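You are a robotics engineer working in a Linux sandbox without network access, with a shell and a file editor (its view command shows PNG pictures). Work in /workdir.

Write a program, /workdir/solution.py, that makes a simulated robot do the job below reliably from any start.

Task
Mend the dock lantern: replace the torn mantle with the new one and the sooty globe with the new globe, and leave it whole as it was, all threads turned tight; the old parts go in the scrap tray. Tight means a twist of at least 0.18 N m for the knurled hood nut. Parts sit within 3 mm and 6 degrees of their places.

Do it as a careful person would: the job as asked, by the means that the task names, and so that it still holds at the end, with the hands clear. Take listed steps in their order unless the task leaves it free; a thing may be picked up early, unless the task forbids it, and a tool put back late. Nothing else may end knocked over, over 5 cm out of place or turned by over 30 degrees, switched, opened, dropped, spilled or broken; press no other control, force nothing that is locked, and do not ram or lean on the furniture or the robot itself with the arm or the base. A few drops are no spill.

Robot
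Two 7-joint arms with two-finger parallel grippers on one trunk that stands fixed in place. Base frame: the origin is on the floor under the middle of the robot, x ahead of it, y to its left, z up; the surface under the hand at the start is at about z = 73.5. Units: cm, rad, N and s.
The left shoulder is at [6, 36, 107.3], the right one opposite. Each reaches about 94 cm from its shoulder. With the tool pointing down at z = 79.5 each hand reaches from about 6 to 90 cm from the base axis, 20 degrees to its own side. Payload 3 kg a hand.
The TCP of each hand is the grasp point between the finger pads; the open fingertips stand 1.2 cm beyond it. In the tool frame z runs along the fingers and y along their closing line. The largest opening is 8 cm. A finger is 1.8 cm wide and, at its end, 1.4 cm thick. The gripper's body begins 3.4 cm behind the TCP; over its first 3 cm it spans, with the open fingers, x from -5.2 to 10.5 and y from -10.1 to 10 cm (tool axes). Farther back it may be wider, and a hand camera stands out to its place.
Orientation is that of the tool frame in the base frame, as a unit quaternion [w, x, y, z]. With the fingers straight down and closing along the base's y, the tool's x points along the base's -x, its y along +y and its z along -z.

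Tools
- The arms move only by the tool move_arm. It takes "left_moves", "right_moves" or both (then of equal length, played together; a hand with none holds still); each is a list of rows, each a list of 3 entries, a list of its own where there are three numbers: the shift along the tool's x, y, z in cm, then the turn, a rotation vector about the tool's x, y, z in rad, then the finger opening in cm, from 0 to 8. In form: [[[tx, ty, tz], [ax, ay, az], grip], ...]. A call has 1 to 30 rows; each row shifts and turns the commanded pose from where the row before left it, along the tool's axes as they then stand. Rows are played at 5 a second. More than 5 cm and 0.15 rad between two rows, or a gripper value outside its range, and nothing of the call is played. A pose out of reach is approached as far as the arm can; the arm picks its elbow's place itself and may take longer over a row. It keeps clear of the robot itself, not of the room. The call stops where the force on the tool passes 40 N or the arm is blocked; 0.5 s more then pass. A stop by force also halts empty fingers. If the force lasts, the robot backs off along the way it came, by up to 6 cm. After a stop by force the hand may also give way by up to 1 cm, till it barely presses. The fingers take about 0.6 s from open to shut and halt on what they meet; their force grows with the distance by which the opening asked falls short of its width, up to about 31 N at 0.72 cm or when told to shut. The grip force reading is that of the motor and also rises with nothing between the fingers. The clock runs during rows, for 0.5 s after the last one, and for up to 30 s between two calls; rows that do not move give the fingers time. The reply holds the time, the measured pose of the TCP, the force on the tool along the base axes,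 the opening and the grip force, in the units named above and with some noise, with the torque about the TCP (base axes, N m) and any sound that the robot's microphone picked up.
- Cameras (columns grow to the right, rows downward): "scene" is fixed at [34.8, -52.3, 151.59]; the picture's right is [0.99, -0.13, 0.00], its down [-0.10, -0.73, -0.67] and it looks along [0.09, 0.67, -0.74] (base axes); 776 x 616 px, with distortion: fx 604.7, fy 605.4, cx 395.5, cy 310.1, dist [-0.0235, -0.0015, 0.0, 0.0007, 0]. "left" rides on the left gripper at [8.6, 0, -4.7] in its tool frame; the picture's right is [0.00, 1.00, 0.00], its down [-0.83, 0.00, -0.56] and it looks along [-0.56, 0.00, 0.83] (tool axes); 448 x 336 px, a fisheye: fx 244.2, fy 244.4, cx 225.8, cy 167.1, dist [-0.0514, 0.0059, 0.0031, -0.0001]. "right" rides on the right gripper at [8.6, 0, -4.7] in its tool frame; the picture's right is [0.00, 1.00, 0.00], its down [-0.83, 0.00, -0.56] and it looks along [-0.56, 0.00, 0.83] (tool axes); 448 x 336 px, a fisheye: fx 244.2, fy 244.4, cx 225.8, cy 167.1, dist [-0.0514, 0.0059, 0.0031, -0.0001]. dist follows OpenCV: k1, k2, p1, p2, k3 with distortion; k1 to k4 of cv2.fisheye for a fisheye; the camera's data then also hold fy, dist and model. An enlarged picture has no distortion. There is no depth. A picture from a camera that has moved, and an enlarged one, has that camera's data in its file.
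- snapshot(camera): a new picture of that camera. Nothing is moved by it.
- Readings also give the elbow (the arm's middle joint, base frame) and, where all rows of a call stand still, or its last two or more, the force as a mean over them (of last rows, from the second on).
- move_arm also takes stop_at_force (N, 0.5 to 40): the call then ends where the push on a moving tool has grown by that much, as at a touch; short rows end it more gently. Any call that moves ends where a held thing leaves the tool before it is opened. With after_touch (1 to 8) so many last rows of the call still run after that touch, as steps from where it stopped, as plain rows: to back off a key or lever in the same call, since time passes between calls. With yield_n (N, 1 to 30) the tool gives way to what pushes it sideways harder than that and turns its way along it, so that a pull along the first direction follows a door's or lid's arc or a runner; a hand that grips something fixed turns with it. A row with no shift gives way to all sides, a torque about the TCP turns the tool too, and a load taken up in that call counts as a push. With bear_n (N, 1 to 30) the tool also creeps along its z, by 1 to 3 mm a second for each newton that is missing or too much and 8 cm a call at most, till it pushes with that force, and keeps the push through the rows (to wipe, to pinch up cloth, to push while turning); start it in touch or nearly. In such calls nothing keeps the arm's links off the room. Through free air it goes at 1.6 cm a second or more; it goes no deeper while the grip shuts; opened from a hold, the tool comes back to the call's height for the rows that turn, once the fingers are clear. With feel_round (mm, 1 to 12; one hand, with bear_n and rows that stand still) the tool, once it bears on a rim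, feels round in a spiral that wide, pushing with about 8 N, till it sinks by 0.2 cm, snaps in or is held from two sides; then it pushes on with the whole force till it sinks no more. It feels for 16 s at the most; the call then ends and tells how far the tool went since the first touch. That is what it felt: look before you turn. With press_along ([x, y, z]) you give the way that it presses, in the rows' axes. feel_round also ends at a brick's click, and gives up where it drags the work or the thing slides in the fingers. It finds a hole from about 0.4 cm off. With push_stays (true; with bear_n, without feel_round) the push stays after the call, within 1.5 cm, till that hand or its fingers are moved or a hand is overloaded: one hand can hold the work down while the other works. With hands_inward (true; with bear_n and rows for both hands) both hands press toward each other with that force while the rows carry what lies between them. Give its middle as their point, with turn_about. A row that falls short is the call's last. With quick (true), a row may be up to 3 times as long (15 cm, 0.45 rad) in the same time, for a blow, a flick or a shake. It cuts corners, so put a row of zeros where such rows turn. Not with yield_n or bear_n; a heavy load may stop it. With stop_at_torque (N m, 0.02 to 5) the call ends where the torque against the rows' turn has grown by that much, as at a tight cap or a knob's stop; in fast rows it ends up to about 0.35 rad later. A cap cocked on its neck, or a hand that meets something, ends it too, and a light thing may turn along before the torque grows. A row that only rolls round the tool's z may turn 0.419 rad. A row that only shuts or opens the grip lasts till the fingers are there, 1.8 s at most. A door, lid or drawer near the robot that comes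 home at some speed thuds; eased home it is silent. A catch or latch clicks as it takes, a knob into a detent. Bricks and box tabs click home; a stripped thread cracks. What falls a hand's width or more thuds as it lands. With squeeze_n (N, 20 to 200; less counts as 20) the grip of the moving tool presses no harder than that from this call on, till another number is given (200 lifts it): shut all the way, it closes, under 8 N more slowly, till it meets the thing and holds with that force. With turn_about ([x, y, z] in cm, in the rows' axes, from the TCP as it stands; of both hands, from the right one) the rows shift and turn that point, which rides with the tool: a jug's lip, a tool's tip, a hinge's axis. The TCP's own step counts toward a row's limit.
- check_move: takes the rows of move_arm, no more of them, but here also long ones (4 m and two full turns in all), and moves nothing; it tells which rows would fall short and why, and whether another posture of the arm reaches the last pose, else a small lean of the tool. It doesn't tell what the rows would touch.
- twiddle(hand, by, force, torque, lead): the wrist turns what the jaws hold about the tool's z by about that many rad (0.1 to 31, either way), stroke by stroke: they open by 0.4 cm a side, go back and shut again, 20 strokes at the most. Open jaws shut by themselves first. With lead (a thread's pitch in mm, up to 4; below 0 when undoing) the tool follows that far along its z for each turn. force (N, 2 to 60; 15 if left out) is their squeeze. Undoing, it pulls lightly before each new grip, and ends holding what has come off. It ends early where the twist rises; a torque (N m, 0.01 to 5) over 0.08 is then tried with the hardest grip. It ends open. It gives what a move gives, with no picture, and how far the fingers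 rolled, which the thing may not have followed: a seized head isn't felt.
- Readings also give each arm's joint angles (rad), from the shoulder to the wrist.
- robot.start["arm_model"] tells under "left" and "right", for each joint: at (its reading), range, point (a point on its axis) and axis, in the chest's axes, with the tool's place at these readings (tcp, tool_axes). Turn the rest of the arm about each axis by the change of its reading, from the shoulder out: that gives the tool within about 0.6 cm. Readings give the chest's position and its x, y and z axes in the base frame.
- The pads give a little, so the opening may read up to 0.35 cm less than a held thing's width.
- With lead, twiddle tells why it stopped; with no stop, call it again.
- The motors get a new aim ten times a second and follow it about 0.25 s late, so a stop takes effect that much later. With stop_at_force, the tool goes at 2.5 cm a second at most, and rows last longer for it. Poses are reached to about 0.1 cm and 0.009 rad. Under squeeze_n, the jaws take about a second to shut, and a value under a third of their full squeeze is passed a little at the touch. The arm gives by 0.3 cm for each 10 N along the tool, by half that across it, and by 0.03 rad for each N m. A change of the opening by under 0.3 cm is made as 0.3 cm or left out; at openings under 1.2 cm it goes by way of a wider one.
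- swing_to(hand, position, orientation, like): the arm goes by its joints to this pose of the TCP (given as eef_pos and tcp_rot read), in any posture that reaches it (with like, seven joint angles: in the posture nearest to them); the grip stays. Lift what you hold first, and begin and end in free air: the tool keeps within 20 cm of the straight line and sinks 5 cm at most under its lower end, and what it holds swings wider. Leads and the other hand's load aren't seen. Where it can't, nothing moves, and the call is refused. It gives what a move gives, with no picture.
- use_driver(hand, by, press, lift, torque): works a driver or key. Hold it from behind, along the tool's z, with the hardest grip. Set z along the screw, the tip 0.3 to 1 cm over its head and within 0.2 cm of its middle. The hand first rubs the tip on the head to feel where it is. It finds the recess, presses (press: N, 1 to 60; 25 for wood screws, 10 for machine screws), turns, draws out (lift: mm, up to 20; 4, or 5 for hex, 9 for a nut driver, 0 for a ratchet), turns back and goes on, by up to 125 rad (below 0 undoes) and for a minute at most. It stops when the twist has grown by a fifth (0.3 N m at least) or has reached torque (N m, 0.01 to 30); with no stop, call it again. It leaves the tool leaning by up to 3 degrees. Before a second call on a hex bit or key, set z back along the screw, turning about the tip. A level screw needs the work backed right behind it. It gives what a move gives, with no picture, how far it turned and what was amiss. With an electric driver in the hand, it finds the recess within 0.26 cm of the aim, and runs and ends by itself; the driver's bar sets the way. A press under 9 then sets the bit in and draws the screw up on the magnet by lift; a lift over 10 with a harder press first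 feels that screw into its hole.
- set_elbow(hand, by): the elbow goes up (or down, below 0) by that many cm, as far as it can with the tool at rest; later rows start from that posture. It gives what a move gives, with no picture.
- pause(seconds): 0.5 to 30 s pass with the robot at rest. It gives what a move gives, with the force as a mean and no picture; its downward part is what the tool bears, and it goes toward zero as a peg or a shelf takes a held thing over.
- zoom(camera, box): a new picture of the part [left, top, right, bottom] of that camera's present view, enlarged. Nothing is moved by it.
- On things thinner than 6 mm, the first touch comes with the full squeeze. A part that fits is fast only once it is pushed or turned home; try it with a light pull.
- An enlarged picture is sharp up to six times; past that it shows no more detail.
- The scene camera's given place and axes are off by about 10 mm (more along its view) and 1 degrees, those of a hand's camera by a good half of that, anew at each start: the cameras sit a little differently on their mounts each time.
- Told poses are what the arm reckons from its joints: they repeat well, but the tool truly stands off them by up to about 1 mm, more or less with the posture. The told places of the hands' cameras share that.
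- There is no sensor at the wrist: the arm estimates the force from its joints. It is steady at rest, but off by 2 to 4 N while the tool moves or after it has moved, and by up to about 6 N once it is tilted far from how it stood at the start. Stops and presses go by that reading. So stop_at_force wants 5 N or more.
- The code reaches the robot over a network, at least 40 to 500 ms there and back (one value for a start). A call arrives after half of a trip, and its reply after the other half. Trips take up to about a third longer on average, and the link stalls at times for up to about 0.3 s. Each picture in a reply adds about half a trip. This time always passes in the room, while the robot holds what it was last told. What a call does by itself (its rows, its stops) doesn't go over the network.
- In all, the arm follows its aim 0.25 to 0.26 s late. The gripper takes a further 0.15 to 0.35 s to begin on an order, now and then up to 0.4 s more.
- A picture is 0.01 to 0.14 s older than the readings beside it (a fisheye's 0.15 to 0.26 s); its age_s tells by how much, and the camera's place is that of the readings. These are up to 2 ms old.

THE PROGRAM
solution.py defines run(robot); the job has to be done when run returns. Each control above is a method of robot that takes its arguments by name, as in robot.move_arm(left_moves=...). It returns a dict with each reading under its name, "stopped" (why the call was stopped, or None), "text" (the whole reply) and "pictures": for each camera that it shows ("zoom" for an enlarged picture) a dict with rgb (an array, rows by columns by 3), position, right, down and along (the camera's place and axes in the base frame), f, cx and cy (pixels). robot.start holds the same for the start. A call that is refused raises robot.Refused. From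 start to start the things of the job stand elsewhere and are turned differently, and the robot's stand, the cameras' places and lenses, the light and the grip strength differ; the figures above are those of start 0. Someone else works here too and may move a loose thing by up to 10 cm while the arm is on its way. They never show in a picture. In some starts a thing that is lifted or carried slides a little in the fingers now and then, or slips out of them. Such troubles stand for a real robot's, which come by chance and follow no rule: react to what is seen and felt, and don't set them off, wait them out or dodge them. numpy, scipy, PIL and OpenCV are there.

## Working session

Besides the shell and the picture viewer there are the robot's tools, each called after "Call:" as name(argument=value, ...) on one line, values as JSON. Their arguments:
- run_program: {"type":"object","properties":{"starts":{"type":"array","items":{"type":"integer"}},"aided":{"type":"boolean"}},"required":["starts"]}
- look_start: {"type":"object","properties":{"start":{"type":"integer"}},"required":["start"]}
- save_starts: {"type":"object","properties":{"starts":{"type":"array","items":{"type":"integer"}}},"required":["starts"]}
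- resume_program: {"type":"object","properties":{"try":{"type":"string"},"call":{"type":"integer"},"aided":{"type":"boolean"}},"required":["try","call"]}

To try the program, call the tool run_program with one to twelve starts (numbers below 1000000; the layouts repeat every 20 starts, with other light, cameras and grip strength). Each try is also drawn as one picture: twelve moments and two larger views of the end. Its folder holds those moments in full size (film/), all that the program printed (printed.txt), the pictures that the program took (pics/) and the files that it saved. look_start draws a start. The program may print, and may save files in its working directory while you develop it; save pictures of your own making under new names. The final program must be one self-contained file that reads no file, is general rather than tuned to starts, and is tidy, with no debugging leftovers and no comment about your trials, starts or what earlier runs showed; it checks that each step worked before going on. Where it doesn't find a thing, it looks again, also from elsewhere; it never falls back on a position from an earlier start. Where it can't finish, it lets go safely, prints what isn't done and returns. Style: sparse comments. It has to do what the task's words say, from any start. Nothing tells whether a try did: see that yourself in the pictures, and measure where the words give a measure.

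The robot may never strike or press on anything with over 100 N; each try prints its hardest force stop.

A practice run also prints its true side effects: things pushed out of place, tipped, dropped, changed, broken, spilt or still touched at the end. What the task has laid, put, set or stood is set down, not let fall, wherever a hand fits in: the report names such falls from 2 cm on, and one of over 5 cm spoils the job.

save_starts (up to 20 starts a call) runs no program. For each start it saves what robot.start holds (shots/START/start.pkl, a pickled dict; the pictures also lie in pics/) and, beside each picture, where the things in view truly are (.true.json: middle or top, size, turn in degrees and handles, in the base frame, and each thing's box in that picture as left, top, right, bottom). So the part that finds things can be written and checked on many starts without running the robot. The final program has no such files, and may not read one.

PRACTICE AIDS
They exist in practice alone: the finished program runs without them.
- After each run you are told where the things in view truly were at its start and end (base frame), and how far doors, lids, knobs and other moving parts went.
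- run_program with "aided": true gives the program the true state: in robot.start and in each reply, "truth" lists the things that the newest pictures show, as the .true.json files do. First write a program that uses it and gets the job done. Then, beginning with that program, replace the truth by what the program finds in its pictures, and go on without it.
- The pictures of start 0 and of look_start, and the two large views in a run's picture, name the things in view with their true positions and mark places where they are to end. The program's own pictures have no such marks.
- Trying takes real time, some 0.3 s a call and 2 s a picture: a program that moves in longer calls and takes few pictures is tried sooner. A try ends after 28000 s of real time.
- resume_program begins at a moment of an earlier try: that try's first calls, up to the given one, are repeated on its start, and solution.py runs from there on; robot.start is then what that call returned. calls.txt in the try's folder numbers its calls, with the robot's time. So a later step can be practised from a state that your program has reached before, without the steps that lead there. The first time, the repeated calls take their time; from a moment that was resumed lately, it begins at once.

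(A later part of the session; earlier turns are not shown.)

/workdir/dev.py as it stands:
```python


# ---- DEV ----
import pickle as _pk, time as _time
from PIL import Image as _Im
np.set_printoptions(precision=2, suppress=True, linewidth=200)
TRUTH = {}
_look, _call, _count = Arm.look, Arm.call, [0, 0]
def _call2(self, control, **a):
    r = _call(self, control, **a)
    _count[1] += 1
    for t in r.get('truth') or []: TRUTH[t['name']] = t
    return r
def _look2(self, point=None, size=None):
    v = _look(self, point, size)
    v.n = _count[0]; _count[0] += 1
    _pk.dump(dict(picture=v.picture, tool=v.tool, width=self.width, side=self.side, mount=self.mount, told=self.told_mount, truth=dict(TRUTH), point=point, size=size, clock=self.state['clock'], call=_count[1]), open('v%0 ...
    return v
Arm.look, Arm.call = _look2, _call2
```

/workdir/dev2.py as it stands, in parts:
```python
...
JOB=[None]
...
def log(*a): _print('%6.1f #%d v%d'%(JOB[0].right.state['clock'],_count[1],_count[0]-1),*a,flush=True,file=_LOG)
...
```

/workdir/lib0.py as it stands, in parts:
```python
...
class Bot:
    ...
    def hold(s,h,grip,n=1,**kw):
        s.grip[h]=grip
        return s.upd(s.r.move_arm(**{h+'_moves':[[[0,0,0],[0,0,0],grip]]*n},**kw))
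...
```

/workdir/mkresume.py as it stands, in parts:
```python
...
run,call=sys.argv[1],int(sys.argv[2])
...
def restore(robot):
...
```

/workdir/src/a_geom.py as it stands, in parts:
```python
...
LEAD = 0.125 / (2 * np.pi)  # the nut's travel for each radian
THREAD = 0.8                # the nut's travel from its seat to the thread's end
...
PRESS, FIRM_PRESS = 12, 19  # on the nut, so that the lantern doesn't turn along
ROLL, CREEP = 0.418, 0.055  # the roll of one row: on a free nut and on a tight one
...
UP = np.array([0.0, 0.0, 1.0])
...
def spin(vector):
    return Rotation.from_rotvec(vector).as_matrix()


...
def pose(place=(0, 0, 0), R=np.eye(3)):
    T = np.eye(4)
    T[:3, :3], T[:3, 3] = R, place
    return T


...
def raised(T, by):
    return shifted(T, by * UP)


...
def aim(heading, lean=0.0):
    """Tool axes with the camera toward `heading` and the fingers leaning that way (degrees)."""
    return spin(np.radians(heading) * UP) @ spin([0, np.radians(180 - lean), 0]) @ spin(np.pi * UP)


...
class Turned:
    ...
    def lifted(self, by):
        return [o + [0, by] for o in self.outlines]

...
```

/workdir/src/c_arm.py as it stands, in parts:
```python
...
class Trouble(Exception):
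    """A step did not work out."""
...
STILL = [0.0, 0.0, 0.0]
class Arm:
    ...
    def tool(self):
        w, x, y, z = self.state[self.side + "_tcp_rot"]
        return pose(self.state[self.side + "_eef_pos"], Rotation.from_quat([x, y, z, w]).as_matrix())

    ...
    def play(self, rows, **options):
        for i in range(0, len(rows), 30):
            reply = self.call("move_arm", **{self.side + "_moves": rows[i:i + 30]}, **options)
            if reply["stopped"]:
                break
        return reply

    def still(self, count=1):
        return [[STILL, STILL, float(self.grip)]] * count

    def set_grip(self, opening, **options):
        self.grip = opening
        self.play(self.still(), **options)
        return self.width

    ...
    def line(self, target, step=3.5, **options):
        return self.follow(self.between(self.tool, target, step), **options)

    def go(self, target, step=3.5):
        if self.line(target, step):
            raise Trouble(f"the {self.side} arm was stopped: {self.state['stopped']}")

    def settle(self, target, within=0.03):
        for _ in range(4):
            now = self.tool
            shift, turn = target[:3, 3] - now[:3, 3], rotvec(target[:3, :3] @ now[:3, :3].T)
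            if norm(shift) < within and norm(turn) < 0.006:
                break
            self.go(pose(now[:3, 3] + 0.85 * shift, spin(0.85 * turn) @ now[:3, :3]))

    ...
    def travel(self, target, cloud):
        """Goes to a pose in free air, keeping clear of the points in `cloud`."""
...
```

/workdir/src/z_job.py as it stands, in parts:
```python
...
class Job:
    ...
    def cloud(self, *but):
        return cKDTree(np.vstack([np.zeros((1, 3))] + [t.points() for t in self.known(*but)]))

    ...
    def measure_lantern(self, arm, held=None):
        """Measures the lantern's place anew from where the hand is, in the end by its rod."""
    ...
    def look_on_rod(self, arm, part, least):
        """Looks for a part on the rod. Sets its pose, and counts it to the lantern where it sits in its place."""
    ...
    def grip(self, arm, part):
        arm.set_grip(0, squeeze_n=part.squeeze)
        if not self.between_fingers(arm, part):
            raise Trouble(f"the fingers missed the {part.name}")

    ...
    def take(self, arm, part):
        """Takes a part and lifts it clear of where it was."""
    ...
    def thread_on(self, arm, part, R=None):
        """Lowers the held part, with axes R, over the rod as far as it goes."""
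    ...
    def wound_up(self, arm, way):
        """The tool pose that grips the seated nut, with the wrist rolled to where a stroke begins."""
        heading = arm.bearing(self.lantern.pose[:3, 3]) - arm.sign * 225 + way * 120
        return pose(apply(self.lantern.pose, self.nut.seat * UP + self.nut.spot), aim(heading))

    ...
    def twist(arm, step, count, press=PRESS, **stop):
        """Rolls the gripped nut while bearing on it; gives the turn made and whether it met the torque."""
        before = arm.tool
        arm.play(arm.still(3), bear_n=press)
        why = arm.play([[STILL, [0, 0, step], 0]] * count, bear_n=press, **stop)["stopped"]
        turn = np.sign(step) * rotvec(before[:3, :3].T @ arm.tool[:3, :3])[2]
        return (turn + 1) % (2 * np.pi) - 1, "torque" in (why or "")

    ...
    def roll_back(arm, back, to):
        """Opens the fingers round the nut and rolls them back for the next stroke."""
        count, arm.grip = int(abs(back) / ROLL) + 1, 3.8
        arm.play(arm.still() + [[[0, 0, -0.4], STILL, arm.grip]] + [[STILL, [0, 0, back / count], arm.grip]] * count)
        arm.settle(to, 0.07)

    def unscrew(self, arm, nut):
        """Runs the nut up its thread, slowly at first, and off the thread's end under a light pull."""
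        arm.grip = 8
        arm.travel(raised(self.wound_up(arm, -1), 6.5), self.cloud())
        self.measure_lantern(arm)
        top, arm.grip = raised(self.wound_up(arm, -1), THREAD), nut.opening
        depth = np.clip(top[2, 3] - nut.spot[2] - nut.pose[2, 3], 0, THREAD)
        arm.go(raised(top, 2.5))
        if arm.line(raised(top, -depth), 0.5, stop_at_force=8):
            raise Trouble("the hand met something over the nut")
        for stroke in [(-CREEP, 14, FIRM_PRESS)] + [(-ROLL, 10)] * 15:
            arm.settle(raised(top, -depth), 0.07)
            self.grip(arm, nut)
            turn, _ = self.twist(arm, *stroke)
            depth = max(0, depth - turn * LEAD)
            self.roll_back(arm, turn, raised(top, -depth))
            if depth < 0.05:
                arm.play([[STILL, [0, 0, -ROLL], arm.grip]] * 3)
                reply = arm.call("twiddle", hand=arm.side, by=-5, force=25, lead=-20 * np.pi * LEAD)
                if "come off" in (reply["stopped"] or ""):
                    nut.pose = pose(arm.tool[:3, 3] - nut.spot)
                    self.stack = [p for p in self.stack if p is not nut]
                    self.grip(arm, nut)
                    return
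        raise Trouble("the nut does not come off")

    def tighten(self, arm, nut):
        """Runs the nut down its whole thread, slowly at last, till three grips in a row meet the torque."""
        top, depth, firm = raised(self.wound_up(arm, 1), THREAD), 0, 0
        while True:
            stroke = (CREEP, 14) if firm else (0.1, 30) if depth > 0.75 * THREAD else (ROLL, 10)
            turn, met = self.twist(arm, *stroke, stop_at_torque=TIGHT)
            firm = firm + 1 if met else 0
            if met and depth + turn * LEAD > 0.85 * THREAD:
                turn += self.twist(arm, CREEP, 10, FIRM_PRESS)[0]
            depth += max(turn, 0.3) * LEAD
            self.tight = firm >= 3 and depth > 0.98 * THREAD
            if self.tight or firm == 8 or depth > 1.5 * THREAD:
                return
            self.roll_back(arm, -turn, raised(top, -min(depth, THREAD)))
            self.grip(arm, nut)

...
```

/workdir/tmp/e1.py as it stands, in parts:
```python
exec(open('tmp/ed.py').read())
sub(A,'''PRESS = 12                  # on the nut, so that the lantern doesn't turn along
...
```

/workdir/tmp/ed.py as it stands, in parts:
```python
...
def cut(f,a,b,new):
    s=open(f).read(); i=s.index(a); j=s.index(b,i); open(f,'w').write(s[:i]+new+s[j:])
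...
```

```bash
cd /workdir && sed -n 105,150p runs/040_start207/calls.txt | cut -c1-200; ls runs/040_start207/*.pkl | grep state; grep -n "on rod hood nut False" -A8 runs/038_start11169/log.txt runs/024_start0/log.txt | cut -c1-230
```

```text
105 195.6 s move_arm
106 196.6 s move_arm
107 197.6 s move_arm
108 198.6 s move_arm
109 199.8 s move_arm
110 209.4 s twiddle
111 210.8 s move_arm
112 212.3 s move_arm
113 212.4 s zoom
114 214.0 s move_arm
115 215.2 s move_arm
116 216.6 s move_arm
117 220.4 s move_arm
118 222.7 s move_arm
119 222.8 s zoom
120 229.5 s move_arm
121 229.6 s zoom
122 231.1 s move_arm
123 233.1 s move_arm
124 234.1 s move_arm
125 235.1 s move_arm
126 236.1 s move_arm
127 237.3 s move_arm
128 238.5 s move_arm
129 241.9 s move_arm
130 243.6 s move_arm
131 244.6 s move_arm
132 245.6 s move_arm
133 246.6 s move_arm
134 247.6 s move_arm
135 248.6 s move_arm
136 249.8 s move_arm
137 251.0 s move_arm
138 254.5 s move_arm
139 257.9 s move_arm
140 258.9 s move_arm
141 259.9 s move_arm
142 261.1 s move_arm
143 292.6 s twiddle
144 293.9 s move_arm
145 295.3 s move_arm
146 295.4 s zoom
147 299.1 s move_arm
148 301.3 s move_arm
149 301.4 s zoom
150 302.8 s move_arm
runs/040_start207/state036.pkl
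runs/040_start207/state155.pkl
runs/040_start207/state181.pkl
runs/040_start207/state206.pkl
runs/040_start207/state233.pkl
runs/040_start207/state259.pkl
runs/040_start207/state286.pkl
runs/040_start207/state323.pkl
runs/040_start207/state350.pkl
runs/040_start207/state383.pkl
runs/038_start11169/log.txt:27: 362.6 #108 v19  on rod hood nut False [42.68  1.08 96.32] tilt 0.8 [0.77 0.77 0.77] q0.77
runs/038_start11169/log.txt-28- 364.2 #110 v20   inspect hood nut [42.7   1.03 96.4 ] tilt 0.0 q0.76
runs/038_start11169/log.txt-29- 368.0 #113 v21   inspect hood nut [42.7   1.05 96.41] tilt 0.0 q0.81
runs/038_start11169/log.txt-30- 376.9 #121 v21  closed hood nut 2.66 44.5 hd -10 lean 0 [ 0.29  0.07  0.51  2.28 -0.04  0.8  -2.15]
runs/038_start11169/log.txt-31- 378.0 #122 v21     touch [42.74  1.02 96.96] [1.7, 3.5, 1.5] ): the force on the tool changed by as muc
runs/038_start11169/log.txt-32- 378.0 #122 v21 !! Trying again, as the hood nut did not come up in the fingers.
runs/038_start11169/log.txt-33- 380.3 #124 v21     touch [42.75  1.02 96.96] [2.2, 3.5, 2.4] ): the force on the tool changed by as muc
runs/038_start11169/log.txt-34- 381.4 #125 v21  let go hood nut [42.67  1.03 96.43] tilt 0.1 hd -10 lean 0 [ 0.29  0.06  0.51  2.28 -0.04  0.8  -2.15]
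runs/038_start11169/log.txt:35: 388.4 #128 v22  on rod hood nut False [42.67  1.06 96.35] tilt 0.4 [0.69 0.69 0.69] q0.69
runs/038_start11169/log.txt-36- 390.1 #130 v23   inspect hood nut [42.63  1.08 96.39] tilt 0.0 q0.74
runs/038_start11169/log.txt-37- 393.9 #133 v24   inspect hood nut [42.63  1.08 96.41] tilt 0.0 q0.79
runs/038_start11169/log.txt-38- 402.5 #140 v24  closed hood nut 2.7 43.9 hd -60 lean 0 [ 0.26  0.07  0.54  2.29 -0.04  0.8  -1.27]
runs/038_start11169/log.txt-39- 403.6 #141 v24     touch [42.68  1.1  96.9 ] [-0.7, -0.6, 1.6] ): the force on the tool changed by as muc
runs/038_start11169/log.txt-40- 403.6 #141 v24 !! Trying again, as the hood nut did not come up in the fingers.
runs/038_start11169/log.txt-41- 412.9 #145 v25   hold hood nut w 2.7 d [-0.04  0.07  0.03] [-0.05  0.88  0.  ] q0.76  1.0
runs/038_start11169/log.txt-42- 416.8 #147 v25     touch [ 58.73 -17.33  75.  ] [-1.7, 1.6, 1.0] d): the force on the tool changed by as mu
runs/038_start11169/log.txt-43- 417.8 #148 v25  let go hood nut [ 58.65 -17.34  74.55] tilt 0.2 hd -100 lean 1 [ 0.13  0.63  0.18  2.14 -0.24  0.37 -0.9 ]
--
runs/024_start0/log.txt:15: 221.5 #111 v1  on rod hood nut False [40.24 14.73 96.41] tilt 1.0 ERR [ 0.04  0.03 -0.09] (true tilt 0) [0.8 0.8 0.6] q0.80
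runs/024_start0/log.txt-16- 223.3 #113 v2   inspect hood nut [40.26 14.68 96.45] tilt 0.0 ERR [ 0.06 -0.02 -0.05] (true tilt 0) q0.79
runs/024_start0/log.txt-17- 226.9 #116 v3   inspect hood nut [40.29 14.66 96.48] tilt 0.0 ERR [ 0.09 -0.04 -0.02] (true tilt 0) q0.80
runs/024_start0/log.txt-18- 236.1 #123 v3  closed hood nut 2.66 30.7 hd 20 lean 0 [ 0.21  0.43  0.84  1.93 -0.39  0.96 -2.26]
runs/024_start0/log.txt-19- 237.3 #124 v3     touch [40.24 14.63 97.  ] [-0.8, 1.4, -0.3] ): the force on the tool changed by as muc
runs/024_start0/log.txt-20- 237.3 #124 v3 !! Trying again, as the hood nut did not come up freely.
runs/024_start0/log.txt-21- 245.6 #127 v4   hold hood nut w 2.66 d [-0.03  0.03  0.01] [-0.02  1.15  0.  ] q0.73  1.2 ERR [ 0.1  -0.05  0.03] (true tilt 0)
runs/024_start0/log.txt-22- 250.0 #129 v4     touch [60.29  2.57 75.13] [-0.2, 0.1, 0.4] d): the force on the tool changed by as mu
runs/024_start0/log.txt-23- 251.2 #130 v4  let go hood nut [60.36  2.53 74.64] tilt 0.2 ERR [0.16 0.03 0.04] (true tilt 0) hd 0 lean 1 [ 0.19  0.93  0.48  1.65 -0.58  0.73 -2.19]
```

```bash
cd /workdir && cat > tmp/x7.py <<'EOF'

def _yaw(s,a,tag):
    a.call('zoom',camera='right',box=[100,60,350,300])
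    n,l=TRUTH.get('knurled hood nut'),TRUTH.get('dock lantern')
    log('      YAW %-6s'%tag,'lantern',np.array(l['centre'][:2]),l['yaw'],l.get('tilt'),'nut',(n['yaw']-l['yaw'])%360,n['centre'],n.get('tilt'))
_t0=Job.twist
def _t1(s,a,step,*p,**k):
    r=_t0(s,a,step,*p,**k); _yaw(s,a,'t'); return r
Job.twist=_t1
_c0=Arm.call
def _c1(a,c,**k):
    r=_c0(a,c,**k)
    if c=='twiddle': log(r['text'][:600]); _yaw(JOB[0],a,'twiddle%d'%-round(r['fingers rolled']*10))
    return r
Arm.call=_c1
def run(robot):
    s=restore(robot); a=s.right; a.grip=8
    s.stack=[p for p in s.stack if p is not s.nut]
    s.nut.pose=raised(s.nut.pose,0.75); s.nut.last_seen=s.nut.middle
    _yaw(s,a,'before')
    s.take(a,s.nut)
    _yaw(s,a,'end')
EOF
python mkresume.py 040_start207 36 tmp/x7.py
```

```text
ok
```

Call:
resume_program(try="040_start207", call=119, aided=true)

```text
start 207: the program ran to its end; ended at 299 s after 19 calls; force stops 0; side effects: dock nut is still touched; picture: runs/041_start207/film.png
truly, at the start (base frame, cm): dock lantern middle [31.2, -4.3, 84.7], turned -100.0 degrees; new mantle middle [47.9, 14.6, 77.2], turned 110.0 degrees; new globe middle [40.0, 32.7, 78.2], turned 141.0 degrees; lantern hood middle [31.2, -4.4, 92.5], turned -100.0 degrees; knurled hood nut middle [31.2, -4.4, 95.7], turned -100.0 degrees; sooty globe middle [31.2, -4.4, 87.2], turned -100.0 degrees; dock scrap top [36.9, -30.2, 73.9], turned -55.0 degrees; scrap tray middle [36.9, -30.2, 75.0], turned -55.0 degrees; lantern leaflet middle [74.1, -4.6, 86.8], turned -79.0 degrees
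truly, at the end (base frame, cm): dock lantern middle [31.2, -4.9, 84.7], turned 75.0 degrees; new mantle middle [47.9, 14.6, 77.2], turned 110.0 degrees; new globe middle [40.0, 32.7, 78.2], turned 141.0 degrees; lantern hood middle [31.2, -4.8, 92.5], turned 70.0 degrees; knurled hood nut middle [31.2, -4.8, 98.6], turned -15.0 degrees; sooty globe middle [31.2, -4.7, 87.2], turned 73.0 degrees; dock scrap top [36.9, -30.2, 73.9], turned -55.0 degrees; scrap tray middle [36.9, -30.2, 75.0], turned -55.0 degrees; lantern spares board middle [42.8, 22.4, 74.9], turned -90.0 degrees
```

```bash
cd /workdir && cat runs/041_start207/log.txt | cut -c1-260
```

```text
 222.8 #37 v-1       YAW before lantern [31.2 -4.3] -100.0 0 nut 231.0 [31.2, -4.4, 96.5] 0
 229.5 #39 v0   lantern moved [ 0.03 -0.01 -0.  ] [0.57 0.57 0.12] q0.57
 238.9 #44 v0    twist -0.06 0.75 False [31.41 -4.25 96.42] [2.4, 0.2, 16.9] [0.21, 0.12, -0.52] 36.6 
 238.9 #45 v0       YAW t      lantern [31.3 -4.2] -93.0 0 nut 234.0 [31.3, -4.3, 96.5] 0
 295.2 #50 v0     twiddle  [31.16 -4.83 97.54] -4.992 it has come off its thread and is still held
 295.2 #50 v0 clock: 295.2
left_eef_pos: [41.92, 45.95, 115.53]
left_tcp_rot: [0.002, 0.001, 1.0, 0.0]
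left_contact_force: [0.7, 1.4, 0.7]
left_torque: [-0.1, 0.06, -0.01]
left_width: 7.99
left_finger_force: 0.0
left_joint angles: [0.126, -0.63, -0.319, 2.421, -0.19, 1.326, -0.093]
left_elbow: [-5.9, 40.1, 137.5]
right_eef_pos: [31.16, -4.83, 97.54]
right_tcp_rot: [-0.002, -0.286, 0.958, -0.001]
right_contact_force: [-0.8, 0.4, 0.2]
right_torque: [0.01, -0.07, 0.06]
right_width: 2.67
right_finger_force: 21.3
right_joint angles: [0.407, -0.339, 0.499, 2.662, 0.227, 0.796, 0.143]
right_elbow: [1.1, -33.8, 139
 295.2 #51 v0       YAW twiddle50 lantern [31.2 -4.9] 75.0 0 nut 270.0 [31.2, -4.8, 97.0] 0
 298.1 #54 v1   hold hood nut w 2.67 d [-0.06  0.03  0.04] [ 0.02  0.92 -0.  ] q0.73  0.9 ERR [-0.1  -0.02  0.03] (true tilt 0)
 298.1 #55 v1       YAW end    lantern [31.2 -4.9] 75.0 0 nut 270.0 [31.2, -4.8, 98.6] 0
```

```bash
cd /workdir && sed -n '1,/^Arm.call=_c1/p' tmp/x7.py | sed "s/log(r\['text'\]\[:600\]); //; s/np.array(l\['centre'\]\[:2\])/np.array(l['centre'])/" > tmp/x7h.py && cat tmp/x7h.py > tmp/x7.py && cat >> tmp/x7.py <<'EOF'
def setup(robot):
    s=restore(robot); a=s.right; a.grip=8
    s.stack=[p for p in s.stack if p is not s.nut]
    s.nut.pose=raised(s.nut.pose,0.75); s.nut.last_seen=s.nut.middle
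    _yaw(s,a,'before')
    a.travel(raised(s.wound_up(a,-1),6.5),s.cloud()); s.measure_lantern(a)
    top,a.grip=raised(s.wound_up(a,-1),THREAD),s.nut.opening
    a.go(raised(top,2.5)); a.line(top,0.5); a.settle(top,0.05); s.grip(a,s.nut)
    _yaw(s,a,'gripped')
    return s,a,top
EOF
cp tmp/x7.py tmp/x7h.py; cat >> tmp/x7.py <<'EOF'
def run(robot):
    s,a,top=setup(robot)
    for i in range(14):
        r=a.play([[[0,0,-0.08],STILL,0]]+a.still(3))
        log('pull',a.tool[:3,3],r['right_contact_force'],r['right_torque'],a.width); _yaw(s,a,'p')
EOF
python mkresume.py 040_start207 36 tmp/x7.py
```

```text
ok
```

Call:
resume_program(try="040_start207", call=119, aided=true)

```text
start 207: the program ran to its end; ended at 258 s after 36 calls; force stops 0; side effects: dock nut is still touched; picture: runs/042_start207/film.png
truly, at the start (base frame, cm): dock lantern middle [31.2, -4.3, 84.7], turned -100.0 degrees; new mantle middle [47.9, 14.6, 77.2], turned 110.0 degrees; new globe middle [40.0, 32.7, 78.2], turned 141.0 degrees; lantern hood middle [31.2, -4.4, 92.5], turned -100.0 degrees; knurled hood nut middle [31.2, -4.4, 95.7], turned -100.0 degrees; sooty globe middle [31.2, -4.4, 87.2], turned -100.0 degrees; dock scrap top [36.9, -30.2, 73.9], turned -55.0 degrees; scrap tray middle [36.9, -30.2, 75.0], turned -55.0 degrees; lantern leaflet middle [74.1, -4.6, 86.8], turned -79.0 degrees
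truly, at the end (base frame, cm): dock lantern middle [31.2, -4.3, 84.7], turned -100.0 degrees; new mantle middle [47.9, 14.6, 77.2], turned 110.0 degrees; new globe middle [40.0, 32.7, 78.2], turned 141.0 degrees; lantern hood middle [31.2, -4.4, 92.5], turned -103.0 degrees; knurled hood nut middle [31.2, -4.4, 97.6], turned 132.0 degrees; sooty globe middle [31.3, -4.4, 87.2], turned -100.0 degrees; dock scrap top [36.9, -30.2, 73.9], turned -55.0 degrees; scrap tray middle [36.9, -30.2, 75.0], turned -55.0 degrees; lantern spares board middle [42.8, 22.4, 74.9], turned -90.0 degrees
```

```bash
cd /workdir && cat runs/042_start207/log.txt | cut -c1-200
```

```text
 222.8 #37 v-1       YAW before lantern [31.2 -4.3 84.7] -100.0 0 nut 231.0 [31.2, -4.4, 96.5] 0
 229.5 #39 v0   lantern moved [ 0.03 -0.04  0.  ] [0.58 0.58 0.13] q0.58
 235.8 #44 v0       YAW gripped lantern [31.2 -4.3 84.7] -100.0 0 nut 231.0 [31.2, -4.4, 96.5] 0
 237.3 #45 v0 pull [31.24 -4.45 97.03] [0.9, -1.4, 0.6] [0.23, 0.17, 0.1] 2.71
 237.3 #46 v0       YAW p      lantern [31.2 -4.3 84.7] -100.0 0 nut 231.0 [31.3, -4.4, 96.6] 0
 238.9 #47 v0 pull [31.22 -4.42 97.18] [1.0, -0.1, 2.0] [0.08, 0.16, 0.05] 2.71
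 238.9 #48 v0       YAW p      lantern [31.2 -4.3 84.7] -100.0 0 nut 231.0 [31.2, -4.4, 96.7] 0
 240.4 #49 v0 pull [31.22 -4.42 97.18] [1.2, 0.0, 2.0] [0.06, 0.2, 0.07] 2.71
 240.4 #50 v0       YAW p      lantern [31.2 -4.3 84.7] -100.0 0 nut 231.0 [31.2, -4.4, 96.7] 0
 241.9 #51 v0 pull [31.23 -4.44 97.28] [1.4, 1.0, 1.1] [-0.02, 0.07, 0.02] 2.71
 241.9 #52 v0       YAW p      lantern [31.2 -4.3 84.7] -100.0 0 nut 231.0 [31.2, -4.4, 96.7] 0
 243.5 #53 v0 pull [31.21 -4.42 97.35] [0.7, 0.6, -0.2] [0.01, 0.03, 0.03] 2.71
 243.5 #54 v0       YAW p      lantern [31.2 -4.3 84.7] -100.0 0 nut 231.0 [31.2, -4.4, 96.8] 0
 245.0 #55 v0 pull [31.23 -4.42 97.43] [0.7, 0.3, -0.4] [0.09, 0.05, 0.05] 2.71
 245.0 #56 v0       YAW p      lantern [31.2 -4.3 84.7] -100.0 0 nut 231.0 [31.2, -4.4, 96.9] 0
 246.6 #57 v0 pull [31.2  -4.42 97.51] [0.7, 0.4, -0.6] [0.07, 0.04, -0.03] 2.71
 246.6 #58 v0       YAW p      lantern [31.2 -4.3 84.7] -100.0 0 nut 232.0 [31.2, -4.4, 97.0] 0
 248.1 #59 v0 pull [31.21 -4.43 97.62] [1.1, 0.6, -0.2] [-0.02, 0.11, 0.04] 2.71
 248.1 #60 v0       YAW p      lantern [31.2 -4.3 84.7] -100.0 0 nut 232.0 [31.3, -4.4, 97.1] 0
 249.7 #61 v0 pull [31.21 -4.44 97.69] [1.0, -0.7, -0.5] [0.2, 0.18, -0.03] 2.71
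 249.7 #62 v0       YAW p      lantern [31.2 -4.3 84.7] -100.0 0 nut 232.0 [31.2, -4.4, 97.2] 0
 251.2 #63 v0 pull [31.21 -4.43 97.77] [0.6, 0.2, -0.5] [0.07, 0.07, 0.0] 2.71
 251.2 #64 v0       YAW p      lantern [31.2 -4.3 84.7] -100.0 0 nut 232.0 [31.2, -4.4, 97.2] 0
 252.7 #65 v0 pull [31.23 -4.41 97.84] [1.4, -0.3, -0.2] [0.16, 0.21, 0.07] 2.71
 252.7 #66 v0       YAW p      lantern [31.2 -4.3 84.7] -100.0 0 nut 232.0 [31.2, -4.4, 97.3] 0
 254.3 #67 v0 pull [31.2  -4.44 97.96] [0.6, -0.2, 0.0] [0.14, 0.08, 0.06] 2.71
 254.3 #68 v0       YAW p      lantern [31.2 -4.3 84.7] -100.0 0 nut 232.0 [31.2, -4.4, 97.4] 0
 255.8 #69 v0 pull [31.22 -4.42 98.03] [2.2, -2.0, -0.8] [0.38, 0.21, -0.01] 2.71
 255.8 #70 v0       YAW p      lantern [31.2 -4.3 84.7] -100.0 0 nut 232.0 [31.2, -4.4, 97.5] 0
 257.4 #71 v0 pull [31.21 -4.43 98.11] [1.4, -1.1, -0.8] [0.27, 0.1, 0.0] 2.71
 257.4 #72 v0       YAW p      lantern [31.2 -4.3 84.7] -100.0 0 nut 232.0 [31.2, -4.4, 97.6] 0
```

```bash
cd /workdir && python - <<'EOF'
exec(open('tmp/ed.py').read())
cut(Z,'    def unscrew(self, arm, nut):','    def tighten(self, arm, nut):','''    def draw_off(self, arm, nut):
        """Turns the nut back under a light pull; tells whether it came off, and then holds it."""
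        arm.play([[STILL, [0, 0, -ROLL], arm.grip]] * 3)
        reply = arm.call("twiddle", hand=arm.side, by=-5, force=25, lead=-20 * np.pi * LEAD)
        if "come off" not in (reply["stopped"] or ""):
            return False
        nut.pose = pose(arm.tool[:3, 3] - nut.spot)
        self.stack = [p for p in self.stack if p is not nut]
        self.grip(arm, nut)
        return True

    def unscrew(self, arm, nut):
        """Runs the nut up its thread, slowly at first, and off it. Pressed at the thread's end, it would jam."""
        arm.grip = 8
        arm.travel(raised(self.wound_up(arm, -1), 6.5), self.cloud())
        self.measure_lantern(arm)
        top, arm.grip = raised(self.wound_up(arm, -1), THREAD), nut.opening
        depth = min(THREAD, top[2, 3] - nut.spot[2] - nut.pose[2, 3])
        depth = depth if depth > 0.4 * THREAD else 0
        arm.go(raised(top, 2.5))
        if arm.line(raised(top, -depth), 0.5, stop_at_force=8):
            raise Trouble("the hand met something over the nut")
        arm.settle(raised(top, -depth), 0.07)
        for stroke in [(-CREEP, 14, FIRM_PRESS)] + [(-ROLL, 10)] * 15:
            if depth < 0.05:
                if self.draw_off(arm, nut):
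                    return
                arm.settle(top, 0.07)
            self.grip(arm, nut)
            turn, _ = self.twist(arm, *stroke)
            depth = max(0, depth - turn * LEAD)
            self.roll_back(arm, turn, raised(top, -depth))
        raise Trouble("the nut does not come off")

''')
EOF
cat tmp/ed.py; grep -n "def tighten" -B3 src/z_job.py
cat tmp/x7h.py > tmp/x7.py; cat >> tmp/x7.py <<'EOF'
def run(robot):
    s=restore(robot); a=s.right; a.grip=8
    s.stack=[p for p in s.stack if p is not s.nut]
    s.nut.pose=raised(s.nut.pose,0.75); s.nut.last_seen=s.nut.middle
    _yaw(s,a,'before')
    s.take(a,s.nut)
    _yaw(s,a,'end')
EOF
python mkresume.py 040_start207 36 tmp/x7.py
```

```text
def sub(f,a,b,n=1):
    s=open(f).read(); assert s.count(a)>=1,(f,a); assert n==0 or s.count(a)==n,(f,a,s.count(a)); open(f,'w').write(s.replace(a,b))
def cut(f,a,b,new):
    s=open(f).read(); i=s.index(a); j=s.index(b,i); open(f,'w').write(s[:i]+new+s[j:])
A,B,C,Y,Z=['/workdir/src/'+x+'.py' for x in('a_geom','b_see','c_arm','y_things','z_job')]
529-            self.roll_back(arm, turn, raised(top, -depth))
530-        raise Trouble("the nut does not come off")
531-
532:    def tighten(self, arm, nut):
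ok
```

Call:
resume_program(try="040_start207", call=119, aided=true)

```text
start 207: the program ran to its end; ended at 350 s after 29 calls; force stops 0; side effects: dock nut is still touched; picture: runs/043_start207/film.png
truly, at the start (base frame, cm): dock lantern middle [31.2, -4.3, 84.7], turned -100.0 degrees; new mantle middle [47.9, 14.6, 77.2], turned 110.0 degrees; new globe middle [40.0, 32.7, 78.2], turned 141.0 degrees; lantern hood middle [31.2, -4.4, 92.5], turned -100.0 degrees; knurled hood nut middle [31.2, -4.4, 95.7], turned -100.0 degrees; sooty globe middle [31.2, -4.4, 87.2], turned -100.0 degrees; dock scrap top [36.9, -30.2, 73.9], turned -55.0 degrees; scrap tray middle [36.9, -30.2, 75.0], turned -55.0 degrees; lantern leaflet middle [74.1, -4.6, 86.8], turned -79.0 degrees
truly, at the end (base frame, cm): dock lantern middle [31.2, -5.2, 84.7], turned -91.0 degrees; new mantle middle [47.9, 14.6, 77.2], turned 110.0 degrees; new globe middle [40.0, 32.7, 78.2], turned 141.0 degrees; lantern hood middle [31.1, -5.2, 92.5], turned -97.0 degrees; knurled hood nut middle [31.2, -5.2, 98.4], turned -174.0 degrees; sooty globe middle [31.2, -5.2, 87.2], turned -98.0 degrees; dock scrap top [36.9, -30.2, 73.9], turned -55.0 degrees; scrap tray middle [36.9, -30.2, 75.0], turned -55.0 degrees; lantern spares board middle [42.8, 22.4, 74.9], turned -90.0 degrees
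```

```bash
cd /workdir && cat runs/043_start207/log.txt | cut -c1-200
```

```text
 222.8 #37 v-1       YAW before lantern [31.2 -4.3 84.7] -100.0 0 nut 231.0 [31.2, -4.4, 96.5] 0
 229.5 #39 v0   lantern moved [ 0.01 -0.06  0.  ] [0.57 0.57 0.1 ] q0.57
 288.0 #46 v0     twiddle  [30.98 -4.56 97.09] -4.992 None
 288.0 #47 v0       YAW twiddle50 lantern [31.  -4.6 84.7] 108.0 0 nut 234.0 [31.0, -4.5, 96.5] 0
 302.4 #54 v0    twist -0.06 0.75 False [31.27 -4.42 96.39] [-2.3, -3.2, 16.3] [-0.15, 0.04, -0.41] 36.3 
 302.4 #55 v0       YAW t      lantern [31.6 -4.4 84.7] 115.0 0 nut 234.0 [31.5, -4.3, 96.5] 0
 347.1 #60 v0     twiddle  [30.85 -4.79 97.66] -4.538 it has come off its thread and is still held
 347.1 #61 v0       YAW twiddle45 lantern [31.2 -5.2 84.7] -91.0 0 nut 277.0 [31.2, -5.2, 97.0] 0
 349.4 #64 v1   hold hood nut w 2.71 d [-0.55  0.03 -0.11] [ 0.02  1.63 -0.  ] q0.79  1.6 ERR [-0.05 -0.07 -0.01] (true tilt 0)
 349.4 #65 v1       YAW end    lantern [31.2 -5.2 84.7] -91.0 0 nut 277.0 [31.2, -5.2, 98.4] 0
```

```bash
cd /workdir && cat tmp/x7h.py > tmp/x7.py; cat >> tmp/x7.py <<'EOF'
def step(s,a,tag,rows):
    r=a.play(rows+a.still(3))
    log(tag,a.tool[:3,3],r['right_contact_force'],r['right_torque'],a.width); _yaw(s,a,tag)
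def run(robot):
    s,a,top=setup(robot)
    for i in range(5): step(s,a,'rev',[[STILL,[0,0,-0.08],0]])
    for i in range(12): step(s,a,'pull',[[[0,0,-0.08],STILL,0]])
EOF
python mkresume.py 040_start207 36 tmp/x7.py
```

```text
ok
```

Call:
resume_program(try="040_start207", call=119, aided=true)

```text
start 207: the program ran to its end; ended at 262 s after 42 calls; force stops 0; side effects: dock nut is still touched; picture: runs/044_start207/film.png
truly, at the start (base frame, cm): dock lantern middle [31.2, -4.3, 84.7], turned -100.0 degrees; new mantle middle [47.9, 14.6, 77.2], turned 110.0 degrees; new globe middle [40.0, 32.7, 78.2], turned 141.0 degrees; lantern hood middle [31.2, -4.4, 92.5], turned -100.0 degrees; knurled hood nut middle [31.2, -4.4, 95.7], turned -100.0 degrees; sooty globe middle [31.2, -4.4, 87.2], turned -100.0 degrees; dock scrap top [36.9, -30.2, 73.9], turned -55.0 degrees; scrap tray middle [36.9, -30.2, 75.0], turned -55.0 degrees; lantern leaflet middle [74.1, -4.6, 86.8], turned -79.0 degrees
truly, at the end (base frame, cm): dock lantern middle [31.2, -4.3, 84.7], turned -100.0 degrees; new mantle middle [47.9, 14.6, 77.2], turned 110.0 degrees; new globe middle [40.0, 32.7, 78.2], turned 141.0 degrees; lantern hood middle [31.2, -4.4, 92.5], turned -103.0 degrees; knurled hood nut middle [31.2, -4.4, 97.4], turned 134.0 degrees; sooty globe middle [31.3, -4.4, 87.2], turned -100.0 degrees; dock scrap top [36.9, -30.2, 73.9], turned -55.0 degrees; scrap tray middle [36.9, -30.2, 75.0], turned -55.0 degrees; lantern spares board middle [42.8, 22.4, 74.9], turned -90.0 degrees; lantern leaflet middle [74.1, -4.6, 86.8], turned -79.0 degrees
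```

```bash
cd /workdir && cat runs/044_start207/log.txt | cut -c1-200
```

```text
 222.8 #37 v-1       YAW before lantern [31.2 -4.3 84.7] -100.0 0 nut 231.0 [31.2, -4.4, 96.5] 0
 229.5 #39 v0   lantern moved [ 0.03 -0.04  0.  ] [0.58 0.58 0.13] q0.58
 236.1 #44 v0       YAW gripped lantern [31.2 -4.3 84.7] -100.0 0 nut 231.0 [31.2, -4.4, 96.5] 0
 237.6 #45 v0 rev [31.22 -4.43 97.01] [-1.2, -0.6, 0.3] [0.21, 0.05, -0.14] 2.71
 237.6 #46 v0       YAW rev    lantern [31.2 -4.3 84.7] -100.0 0 nut 234.0 [31.2, -4.4, 96.5] 0
 239.1 #47 v0 rev [31.25 -4.43 97.01] [-0.1, 0.1, 0.3] [0.01, -0.02, -0.08] 2.71
 239.1 #48 v0       YAW rev    lantern [31.2 -4.3 84.7] -100.0 0 nut 234.0 [31.2, -4.4, 96.5] 0
 240.7 #49 v0 rev [31.25 -4.43 97.02] [2.0, 0.7, -0.3] [0.02, 0.22, 0.04] 2.71
 240.7 #50 v0       YAW rev    lantern [31.2 -4.3 84.7] -100.0 0 nut 234.0 [31.2, -4.4, 96.5] 0
 242.2 #51 v0 rev [31.27 -4.43 97.02] [1.2, -0.8, 0.0] [0.09, 0.09, 0.17] 2.67
 242.2 #52 v0       YAW rev    lantern [31.2 -4.3 84.7] -100.0 0 nut 234.0 [31.2, -4.4, 96.5] 0
 243.8 #53 v0 rev [31.28 -4.43 97.  ] [3.5, 1.1, -0.9] [-0.03, 0.41, -0.04] 2.64
 243.8 #54 v0       YAW rev    lantern [31.2 -4.3 84.7] -100.0 0 nut 234.0 [31.2, -4.4, 96.5] 0
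 245.3 #55 v0 pull [31.3  -4.44 97.06] [1.3, -0.3, -0.8] [0.02, 0.12, 0.08] 2.64
 245.3 #56 v0       YAW pull   lantern [31.2 -4.3 84.7] -100.0 0 nut 234.0 [31.2, -4.4, 96.6] 0
 246.8 #57 v0 pull [31.27 -4.44 97.19] [0.2, 0.3, -0.5] [-0.11, 0.09, 0.04] 2.64
 246.8 #58 v0       YAW pull   lantern [31.2 -4.3 84.7] -100.0 0 nut 234.0 [31.2, -4.4, 96.7] 0
 248.4 #59 v0 pull [31.27 -4.44 97.18] [0.2, 0.4, -0.7] [-0.12, 0.08, 0.04] 2.64
 248.4 #60 v0       YAW pull   lantern [31.2 -4.3 84.7] -100.0 0 nut 234.0 [31.2, -4.4, 96.7] 0
 249.9 #61 v0 pull [31.29 -4.44 97.3 ] [1.7, 0.2, 0.3] [-0.15, 0.29, -0.03] 2.64
 249.9 #62 v0       YAW pull   lantern [31.2 -4.3 84.7] -100.0 0 nut 234.0 [31.2, -4.4, 96.8] 0
 251.5 #63 v0 pull [31.27 -4.43 97.39] [2.5, -0.3, 0.9] [0.01, 0.26, 0.09] 2.64
 251.5 #64 v0       YAW pull   lantern [31.2 -4.3 84.7] -100.0 0 nut 234.0 [31.2, -4.4, 96.9] 0
 253.0 #65 v0 pull [31.28 -4.43 97.47] [1.9, -0.2, -0.6] [0.05, 0.25, 0.08] 2.64
 253.0 #66 v0       YAW pull   lantern [31.2 -4.3 84.7] -100.0 0 nut 234.0 [31.2, -4.4, 96.9] 0
 254.5 #67 v0 pull [31.27 -4.43 97.58] [0.5, -0.1, -0.5] [-0.03, 0.11, 0.06] 2.64
 254.5 #68 v0       YAW pull   lantern [31.2 -4.3 84.7] -100.0 0 nut 234.0 [31.2, -4.4, 97.0] 0
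 256.1 #69 v0 pull [31.28 -4.44 97.64] [1.3, 0.1, -0.6] [0.02, 0.16, 0.1] 2.64
 256.1 #70 v0       YAW pull   lantern [31.2 -4.3 84.7] -100.0 0 nut 234.0 [31.2, -4.4, 97.1] 0
 257.6 #71 v0 pull [31.29 -4.39 97.73] [1.7, -0.7, -1.4] [0.08, 0.23, 0.14] 2.64
 257.6 #72 v0       YAW pull   lantern [31.2 -4.3 84.7] -100.0 0 nut 234.0 [31.2, -4.4, 97.2] 0
 259.2 #73 v0 pull [31.28 -4.44 97.82] [0.6, -0.5, -1.3] [0.09, 0.14, 0.07] 2.64
 259.2 #74 v0       YAW pull   lantern [31.2 -4.3 84.7] -100.0 0 nut 234.0 [31.2, -4.4, 97.3] 0
 260.7 #75 v0 pull [31.3  -4.43 97.89] [2.0, -0.6, -1.6] [0.18, 0.17, 0.02] 2.64
 260.7 #76 v0       YAW pull   lantern [31.2 -4.3 84.7] -100.0 0 nut 234.0 [31.2, -4.4, 97.4] 0
 262.2 #77 v0 pull [31.3  -4.43 97.89] [1.9, -0.6, -1.7] [0.16, 0.15, 0.04] 2.64
 262.2 #78 v0       YAW pull   lantern [31.2 -4.3 84.7] -100.0 0 nut 234.0 [31.2, -4.4, 97.4] 0
```

```bash
cd /workdir && python - <<'EOF'
exec(open('tmp/ed.py').read())
cut(Z,'    def draw_off(self, arm, nut):','    def tighten(self, arm, nut):','''    def pulls_off(self, arm, nut):
        """Whether the nut follows one of three light pulls."""
        self.grip(arm, nut)
        if any(not arm.line(raised(arm.tool, 0.8), 0.2, stop_at_force=7) for _ in range(3)):
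            return True
        arm.set_grip(nut.opening)
        return False

    @staticmethod
    def turns_off(arm):
        """Whether the nut leaves its thread when it is turned back under a light pull."""
        arm.play([[STILL, [0, 0, -ROLL], arm.grip]] * 3)
        reply = arm.call("twiddle", hand=arm.side, by=-5, force=25, lead=-20 * np.pi * LEAD)
        return "come off" in (reply["stopped"] or "")

    def unscrew(self, arm, nut):
        """Runs the nut up its thread, slowly at first, and takes it off; one that lies on top is only lifted."""
        arm.grip = 8
        arm.travel(raised(self.wound_up(arm, -1), 6.5), self.cloud())
        self.measure_lantern(arm)
        top, arm.grip = raised(self.wound_up(arm, -1), THREAD), nut.opening
        depth = min(THREAD, top[2, 3] - nut.spot[2] - nut.pose[2, 3])
        depth = depth if depth > 0.4 * THREAD else 0
        arm.go(raised(top, 2.5))
        if arm.line(raised(top, -depth), 0.5, stop_at_force=8):
            raise Trouble("the hand met something over the nut")
        arm.settle(raised(top, -depth), 0.07)
        loose = depth == 0 and self.pulls_off(arm, nut)
        for stroke in [(-CREEP, 14, FIRM_PRESS)] + [(-ROLL, 10)] * 15:
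            if loose or depth < 0.05 and (self.turns_off(arm) or self.pulls_off(arm, nut)):
                nut.pose = pose(arm.tool[:3, 3] - nut.spot)
                self.stack = [p for p in self.stack if p is not nut]
                self.grip(arm, nut)
                return
            arm.settle(raised(top, -depth), 0.07)
            self.grip(arm, nut)
            turn, _ = self.twist(arm, *stroke)
            depth = max(0, depth - turn * LEAD)
            self.roll_back(arm, turn, raised(top, -depth))
        raise Trouble("the nut does not come off")

''')
EOF
cat tmp/x7h.py > tmp/x7.py; cat >> tmp/x7.py <<'EOF'
def step(s,a,tag,rows):
    r=a.play(rows+a.still(3))
    log(tag,a.tool[:3,3],r['right_contact_force'],r['right_torque'],a.width); _yaw(s,a,tag)
def run(robot):
    s=restore(robot); a=s.right; a.grip=8
    s.stack=[p for p in s.stack if p is not s.nut]
    s.nut.pose=raised(s.nut.pose,0.75); s.nut.last_seen=s.nut.middle
    _yaw(s,a,'before')
    s.take(a,s.nut)
    _yaw(s,a,'end')
    # put it back on, two strokes, and weigh the lantern
    across = s.wound_up(a, 1)[:3, :3] @ s.nut.hold[:3, 0]
    s.thread_on(a, s.nut, spin(np.arctan2(across[1], across[0]) * UP))
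    s.twist(a,ROLL,10)
    a.play(a.still(3))
    for i in range(7): step(s,a,'pull',[[[0,0,-0.1],STILL,0]])
    for i in range(1): step(s,a,'back',[[[0,0,0.1],STILL,0]]*7)
    s.nut.hold=None; a.load=np.zeros((0,3)); a.set_grip(4.2); a.go(raised(a.tool,6)); a.set_grip(8)
    s.look_on_rod(a,s.nut,0.5)
    s.take(a,s.nut)
    _yaw(s,a,'end')
EOF
python mkresume.py 040_start207 36 tmp/x7.py
```

```text
ok
```

Call:
resume_program(try="040_start207", call=119, aided=true)

```text
start 207: the program ran to its end; ended at 323 s after 66 calls; force stops 0; side effects: dock nut is still touched; picture: runs/045_start207/film.png
truly, at the start (base frame, cm): dock lantern middle [31.2, -4.3, 84.7], turned -100.0 degrees; new mantle middle [47.9, 14.6, 77.2], turned 110.0 degrees; new globe middle [40.0, 32.7, 78.2], turned 141.0 degrees; lantern hood middle [31.2, -4.4, 92.5], turned -100.0 degrees; knurled hood nut middle [31.2, -4.4, 95.7], turned -100.0 degrees; sooty globe middle [31.2, -4.4, 87.2], turned -100.0 degrees; dock scrap top [36.9, -30.2, 73.9], turned -55.0 degrees; scrap tray middle [36.9, -30.2, 75.0], turned -55.0 degrees; lantern leaflet middle [74.1, -4.6, 86.8], turned -79.0 degrees
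truly, at the end (base frame, cm): dock lantern middle [31.2, -4.3, 84.7], turned -100.0 degrees; new mantle middle [47.9, 14.6, 77.2], turned 110.0 degrees; new globe middle [40.0, 32.7, 78.2], turned 141.0 degrees; lantern hood middle [31.2, -4.4, 92.5], turned -103.0 degrees; knurled hood nut middle [31.2, -4.4, 98.5], turned 62.0 degrees; sooty globe middle [31.2, -4.4, 87.2], turned -100.0 degrees; dock scrap top [36.9, -30.2, 73.9], turned -55.0 degrees; scrap tray middle [36.9, -30.2, 75.0], turned -55.0 degrees; lantern spares board middle [42.8, 22.4, 74.9], turned -90.0 degrees
```

```bash
cd /workdir && cat runs/045_start207/log.txt | cut -c1-200
```

```text
 222.8 #37 v-1       YAW before lantern [31.2 -4.3 84.7] -100.0 0 nut 231.0 [31.2, -4.4, 96.5] 0
 229.5 #39 v0   lantern moved [ 0.03 -0.04  0.  ] [0.58 0.58 0.13] q0.58
 235.8 #43 v0     touch [31.21 -4.44 96.98] [1.6, -1.2, -0.8] ): the force on the tool changed by as muc
 239.6 #47 v1   hold hood nut w 2.71 d [-0.03  0.02  0.05] [ 0.02  0.24 -0.  ] q0.67  0.2 ERR [-0.1  -0.05  0.11] (true tilt 0)
 239.6 #48 v1       YAW end    lantern [31.2 -4.3 84.7] -100.0 0 nut 232.0 [31.3, -4.3, 98.5] 0
 250.0 #53 v2   hold hood nut w 2.71 d [ 0.01  0.01 -0.02] [ 0.05  0.75 -0.  ] q0.77  0.8 ERR [ 0.06 -0.    0.09] (true tilt 0)
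 250.0 #54 v3   lantern moved [-0.02  0.01  0.  ] [0.8  0.8  0.74] q0.80
 260.8 #62 v3     touch [31.2  -4.4  96.99] [2.4, -1.8, -0.3] ): the force on the tool changed by as muc
 265.5 #64 v3    twist 0.42 4.19 False [31.22 -4.41 96.85] [4.0, -3.0, 8.1] [0.19, 0.11, 0.03] 37.0 
 265.5 #65 v3       YAW t      lantern [31.2 -4.3 84.7] -100.0 0 nut 235.0 [31.2, -4.4, 96.4] 0
 268.2 #67 v3 pull [31.22 -4.4  96.85] [2.5, -4.6, 8.1] [0.08, 0.21, 0.06] 2.71
 268.2 #68 v3       YAW pull   lantern [31.2 -4.3 84.7] -100.0 0 nut 235.0 [31.2, -4.4, 96.4] 0
 269.8 #69 v3 pull [31.22 -4.4  96.85] [2.4, -4.4, 8.1] [0.03, 0.17, 0.05] 2.71
 269.8 #70 v3       YAW pull   lantern [31.2 -4.3 84.7] -100.0 0 nut 235.0 [31.2, -4.4, 96.4] 0
 271.3 #71 v3 pull [31.22 -4.4  96.85] [3.9, -3.0, 3.0] [0.07, 0.15, 0.07] 2.71
 271.3 #72 v3       YAW pull   lantern [31.2 -4.3 84.7] -100.0 0 nut 235.0 [31.2, -4.4, 96.4] 0
 272.8 #73 v3 pull [31.22 -4.4  96.85] [4.0, -2.4, 0.7] [0.13, 0.13, 0.03] 2.71
 272.8 #74 v3       YAW pull   lantern [31.2 -4.3 84.7] -100.0 0 nut 235.0 [31.2, -4.4, 96.4] 0
 274.4 #75 v3 pull [31.2  -4.4  96.85] [4.4, -1.5, -1.7] [0.1, 0.09, 0.04] 2.71
 274.4 #76 v3       YAW pull   lantern [31.2 -4.3 84.7] -100.0 0 nut 235.0 [31.2, -4.4, 96.4] 0
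 275.9 #77 v3 pull [31.2  -4.4  96.85] [4.5, -1.8, -1.7] [0.15, 0.12, 0.04] 2.71
 275.9 #78 v3       YAW pull   lantern [31.2 -4.3 84.7] -100.0 0 nut 235.0 [31.2, -4.4, 96.4] 0
 277.5 #79 v3 pull [31.18 -4.41 96.86] [2.6, 0.5, -9.0] [0.08, 0.18, 0.12] 2.71
 277.5 #80 v3       YAW pull   lantern [31.2 -4.3 84.7] -100.0 0 nut 235.0 [31.2, -4.4, 96.4] 0
 280.2 #81 v3 back [31.21 -4.39 96.85] [2.6, -2.5, 9.2] [-0.05, 0.13, 0.01] 2.71
 280.2 #82 v3       YAW back   lantern [31.2 -4.3 84.7] -100.0 0 nut 235.0 [31.2, -4.4, 96.4] 0
 284.4 #86 v4  on rod hood nut False [31.21 -4.4  96.36] tilt 2.1 ERR [ 0.01 -0.   -0.04] (true tilt 0) [0.86 0.86 0.86] q0.86
 285.7 #88 v5   lantern moved [-0.    0.01 -0.  ] [0.58 0.58 0.11] q0.58
 292.1 #92 v5     touch [31.24 -4.39 97.04] [0.9, -0.7, -0.1] ): the force on the tool changed by as muc
 293.3 #93 v5     touch [31.23 -4.39 97.04] [0.7, -0.5, 0.5] ): the force on the tool changed by as muc
 294.5 #94 v5     touch [31.23 -4.39 97.04] [-0.3, 0.4, 1.1] ): the force on the tool changed by as muc
 319.6 #97 v5     twiddle  [31.16 -4.4  97.53] -4.992 it has come off its thread and is still held
 319.6 #98 v5       YAW twiddle50 lantern [31.2 -4.3 84.7] -100.0 0 nut 162.0 [31.2, -4.4, 96.9] 0
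 322.7 #101 v6   hold hood nut w 2.71 d [-0.08  0.01 -0.02] [-0.    0.93  0.  ] q0.78  0.9 ERR [ 0.04 -0.04  0.07] (true tilt 0)
 322.7 #102 v6       YAW end    lantern [31.2 -4.3 84.7] -100.0 0 nut 162.0 [31.2, -4.4, 98.5] 0
```

```bash
cd /workdir && sed -n 405,416p runs/040_start200/calls.txt; grep -n "left the tool" -B8 -A3 runs/039_start137/log.txt | sed -n '/tilt 9/,$p' | cut -c1-200 | tail -22; cat > tmp/x8.py <<'EOF'

def _tr(a,tag):
    a.call('zoom',camera='scene',box=[0,0,775,615])
    n=TRUTH.get('knurled hood nut'); log(tag,a.tool[:3,3],a.width,n and (n['centre'],n['yaw'],n.get('tilt')))
def run(robot):
    s=restore(robot); a=s.right; a.grip=0
    _tr(a,'before')
    r=a.line(pose((66.5,-6,78.2),aim(165)),STEP)
    _tr(a,'after %s'%r)
    for i in range(3):
        a.call('pause',seconds=0.5); _tr(a,'later')
EOF
(cat tmp/x8.py; echo "STEP=0.8") > tmp/x8a.py; python mkresume.py 040_start200 342 tmp/x8a.py
```

```text
405 735.0 s move_arm
406 736.0 s move_arm
407 737.0 s move_arm
408 738.1 s move_arm
409 739.3 s move_arm
410 742.4 s move_arm
411 742.5 s zoom
412 745.6 s move_arm
413 746.8 s move_arm
414 748.1 s move_arm
415 754.7 s move_arm
416 760.8 s move_arm
160- 875.5 #558 v35  let go hood nut [ 69.81 -20.71  75.05] tilt 103.9 ERR [-0.59 -0.71  0.15] (true tilt 90) hd -60 lean 56 [ 0.77  0.95 -0.4   1.7  -0.99  0.82 -0.77]
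161- 878.6 #561 v36   inspect hood nut [ 70.4  -19.97  74.8 ] tilt 89.1 ERR [-0.    0.03 -0.1 ] (true tilt 90) q0.61
162- 883.3 #563 v37   inspect hood nut [ 70.39 -20.02  74.96] tilt 91.5 ERR [-0.01 -0.02  0.06] (true tilt 90) q0.65
163- 888.0 #566 v38   inspect hood nut [ 70.37 -19.97  74.88] tilt 91.8 ERR [-0.03  0.03 -0.02] (true tilt 90) q0.84
164- 898.1 #573 v38  closed hood nut 2.67 32.6 hd -62 lean 23 [-0.17  0.94  0.39  1.58  0.07  0.82 -2.02]
165: 900.3 #574 v38     touch [ 70.64 -20.44  78.89] [-1.3, 0.2, 1.7] ): the held thing left the tool; the comma
166- 900.3 #574 v38 !! Trying again, as the hood nut did not come up in the fingers.
167- 903.1 #576 v38  let go hood nut [ 70.4  -19.97  78.63] tilt 91.8 ERR [-12.2   -5.27   3.73] (true tilt 90) hd -62 lean 23 [-0.18  0.87  0.41  1.6   0.08  0.86 -2.  ]
168- 915.9 #578 v38  find hood nut [ 70.4  -19.97  78.63]
ok
```

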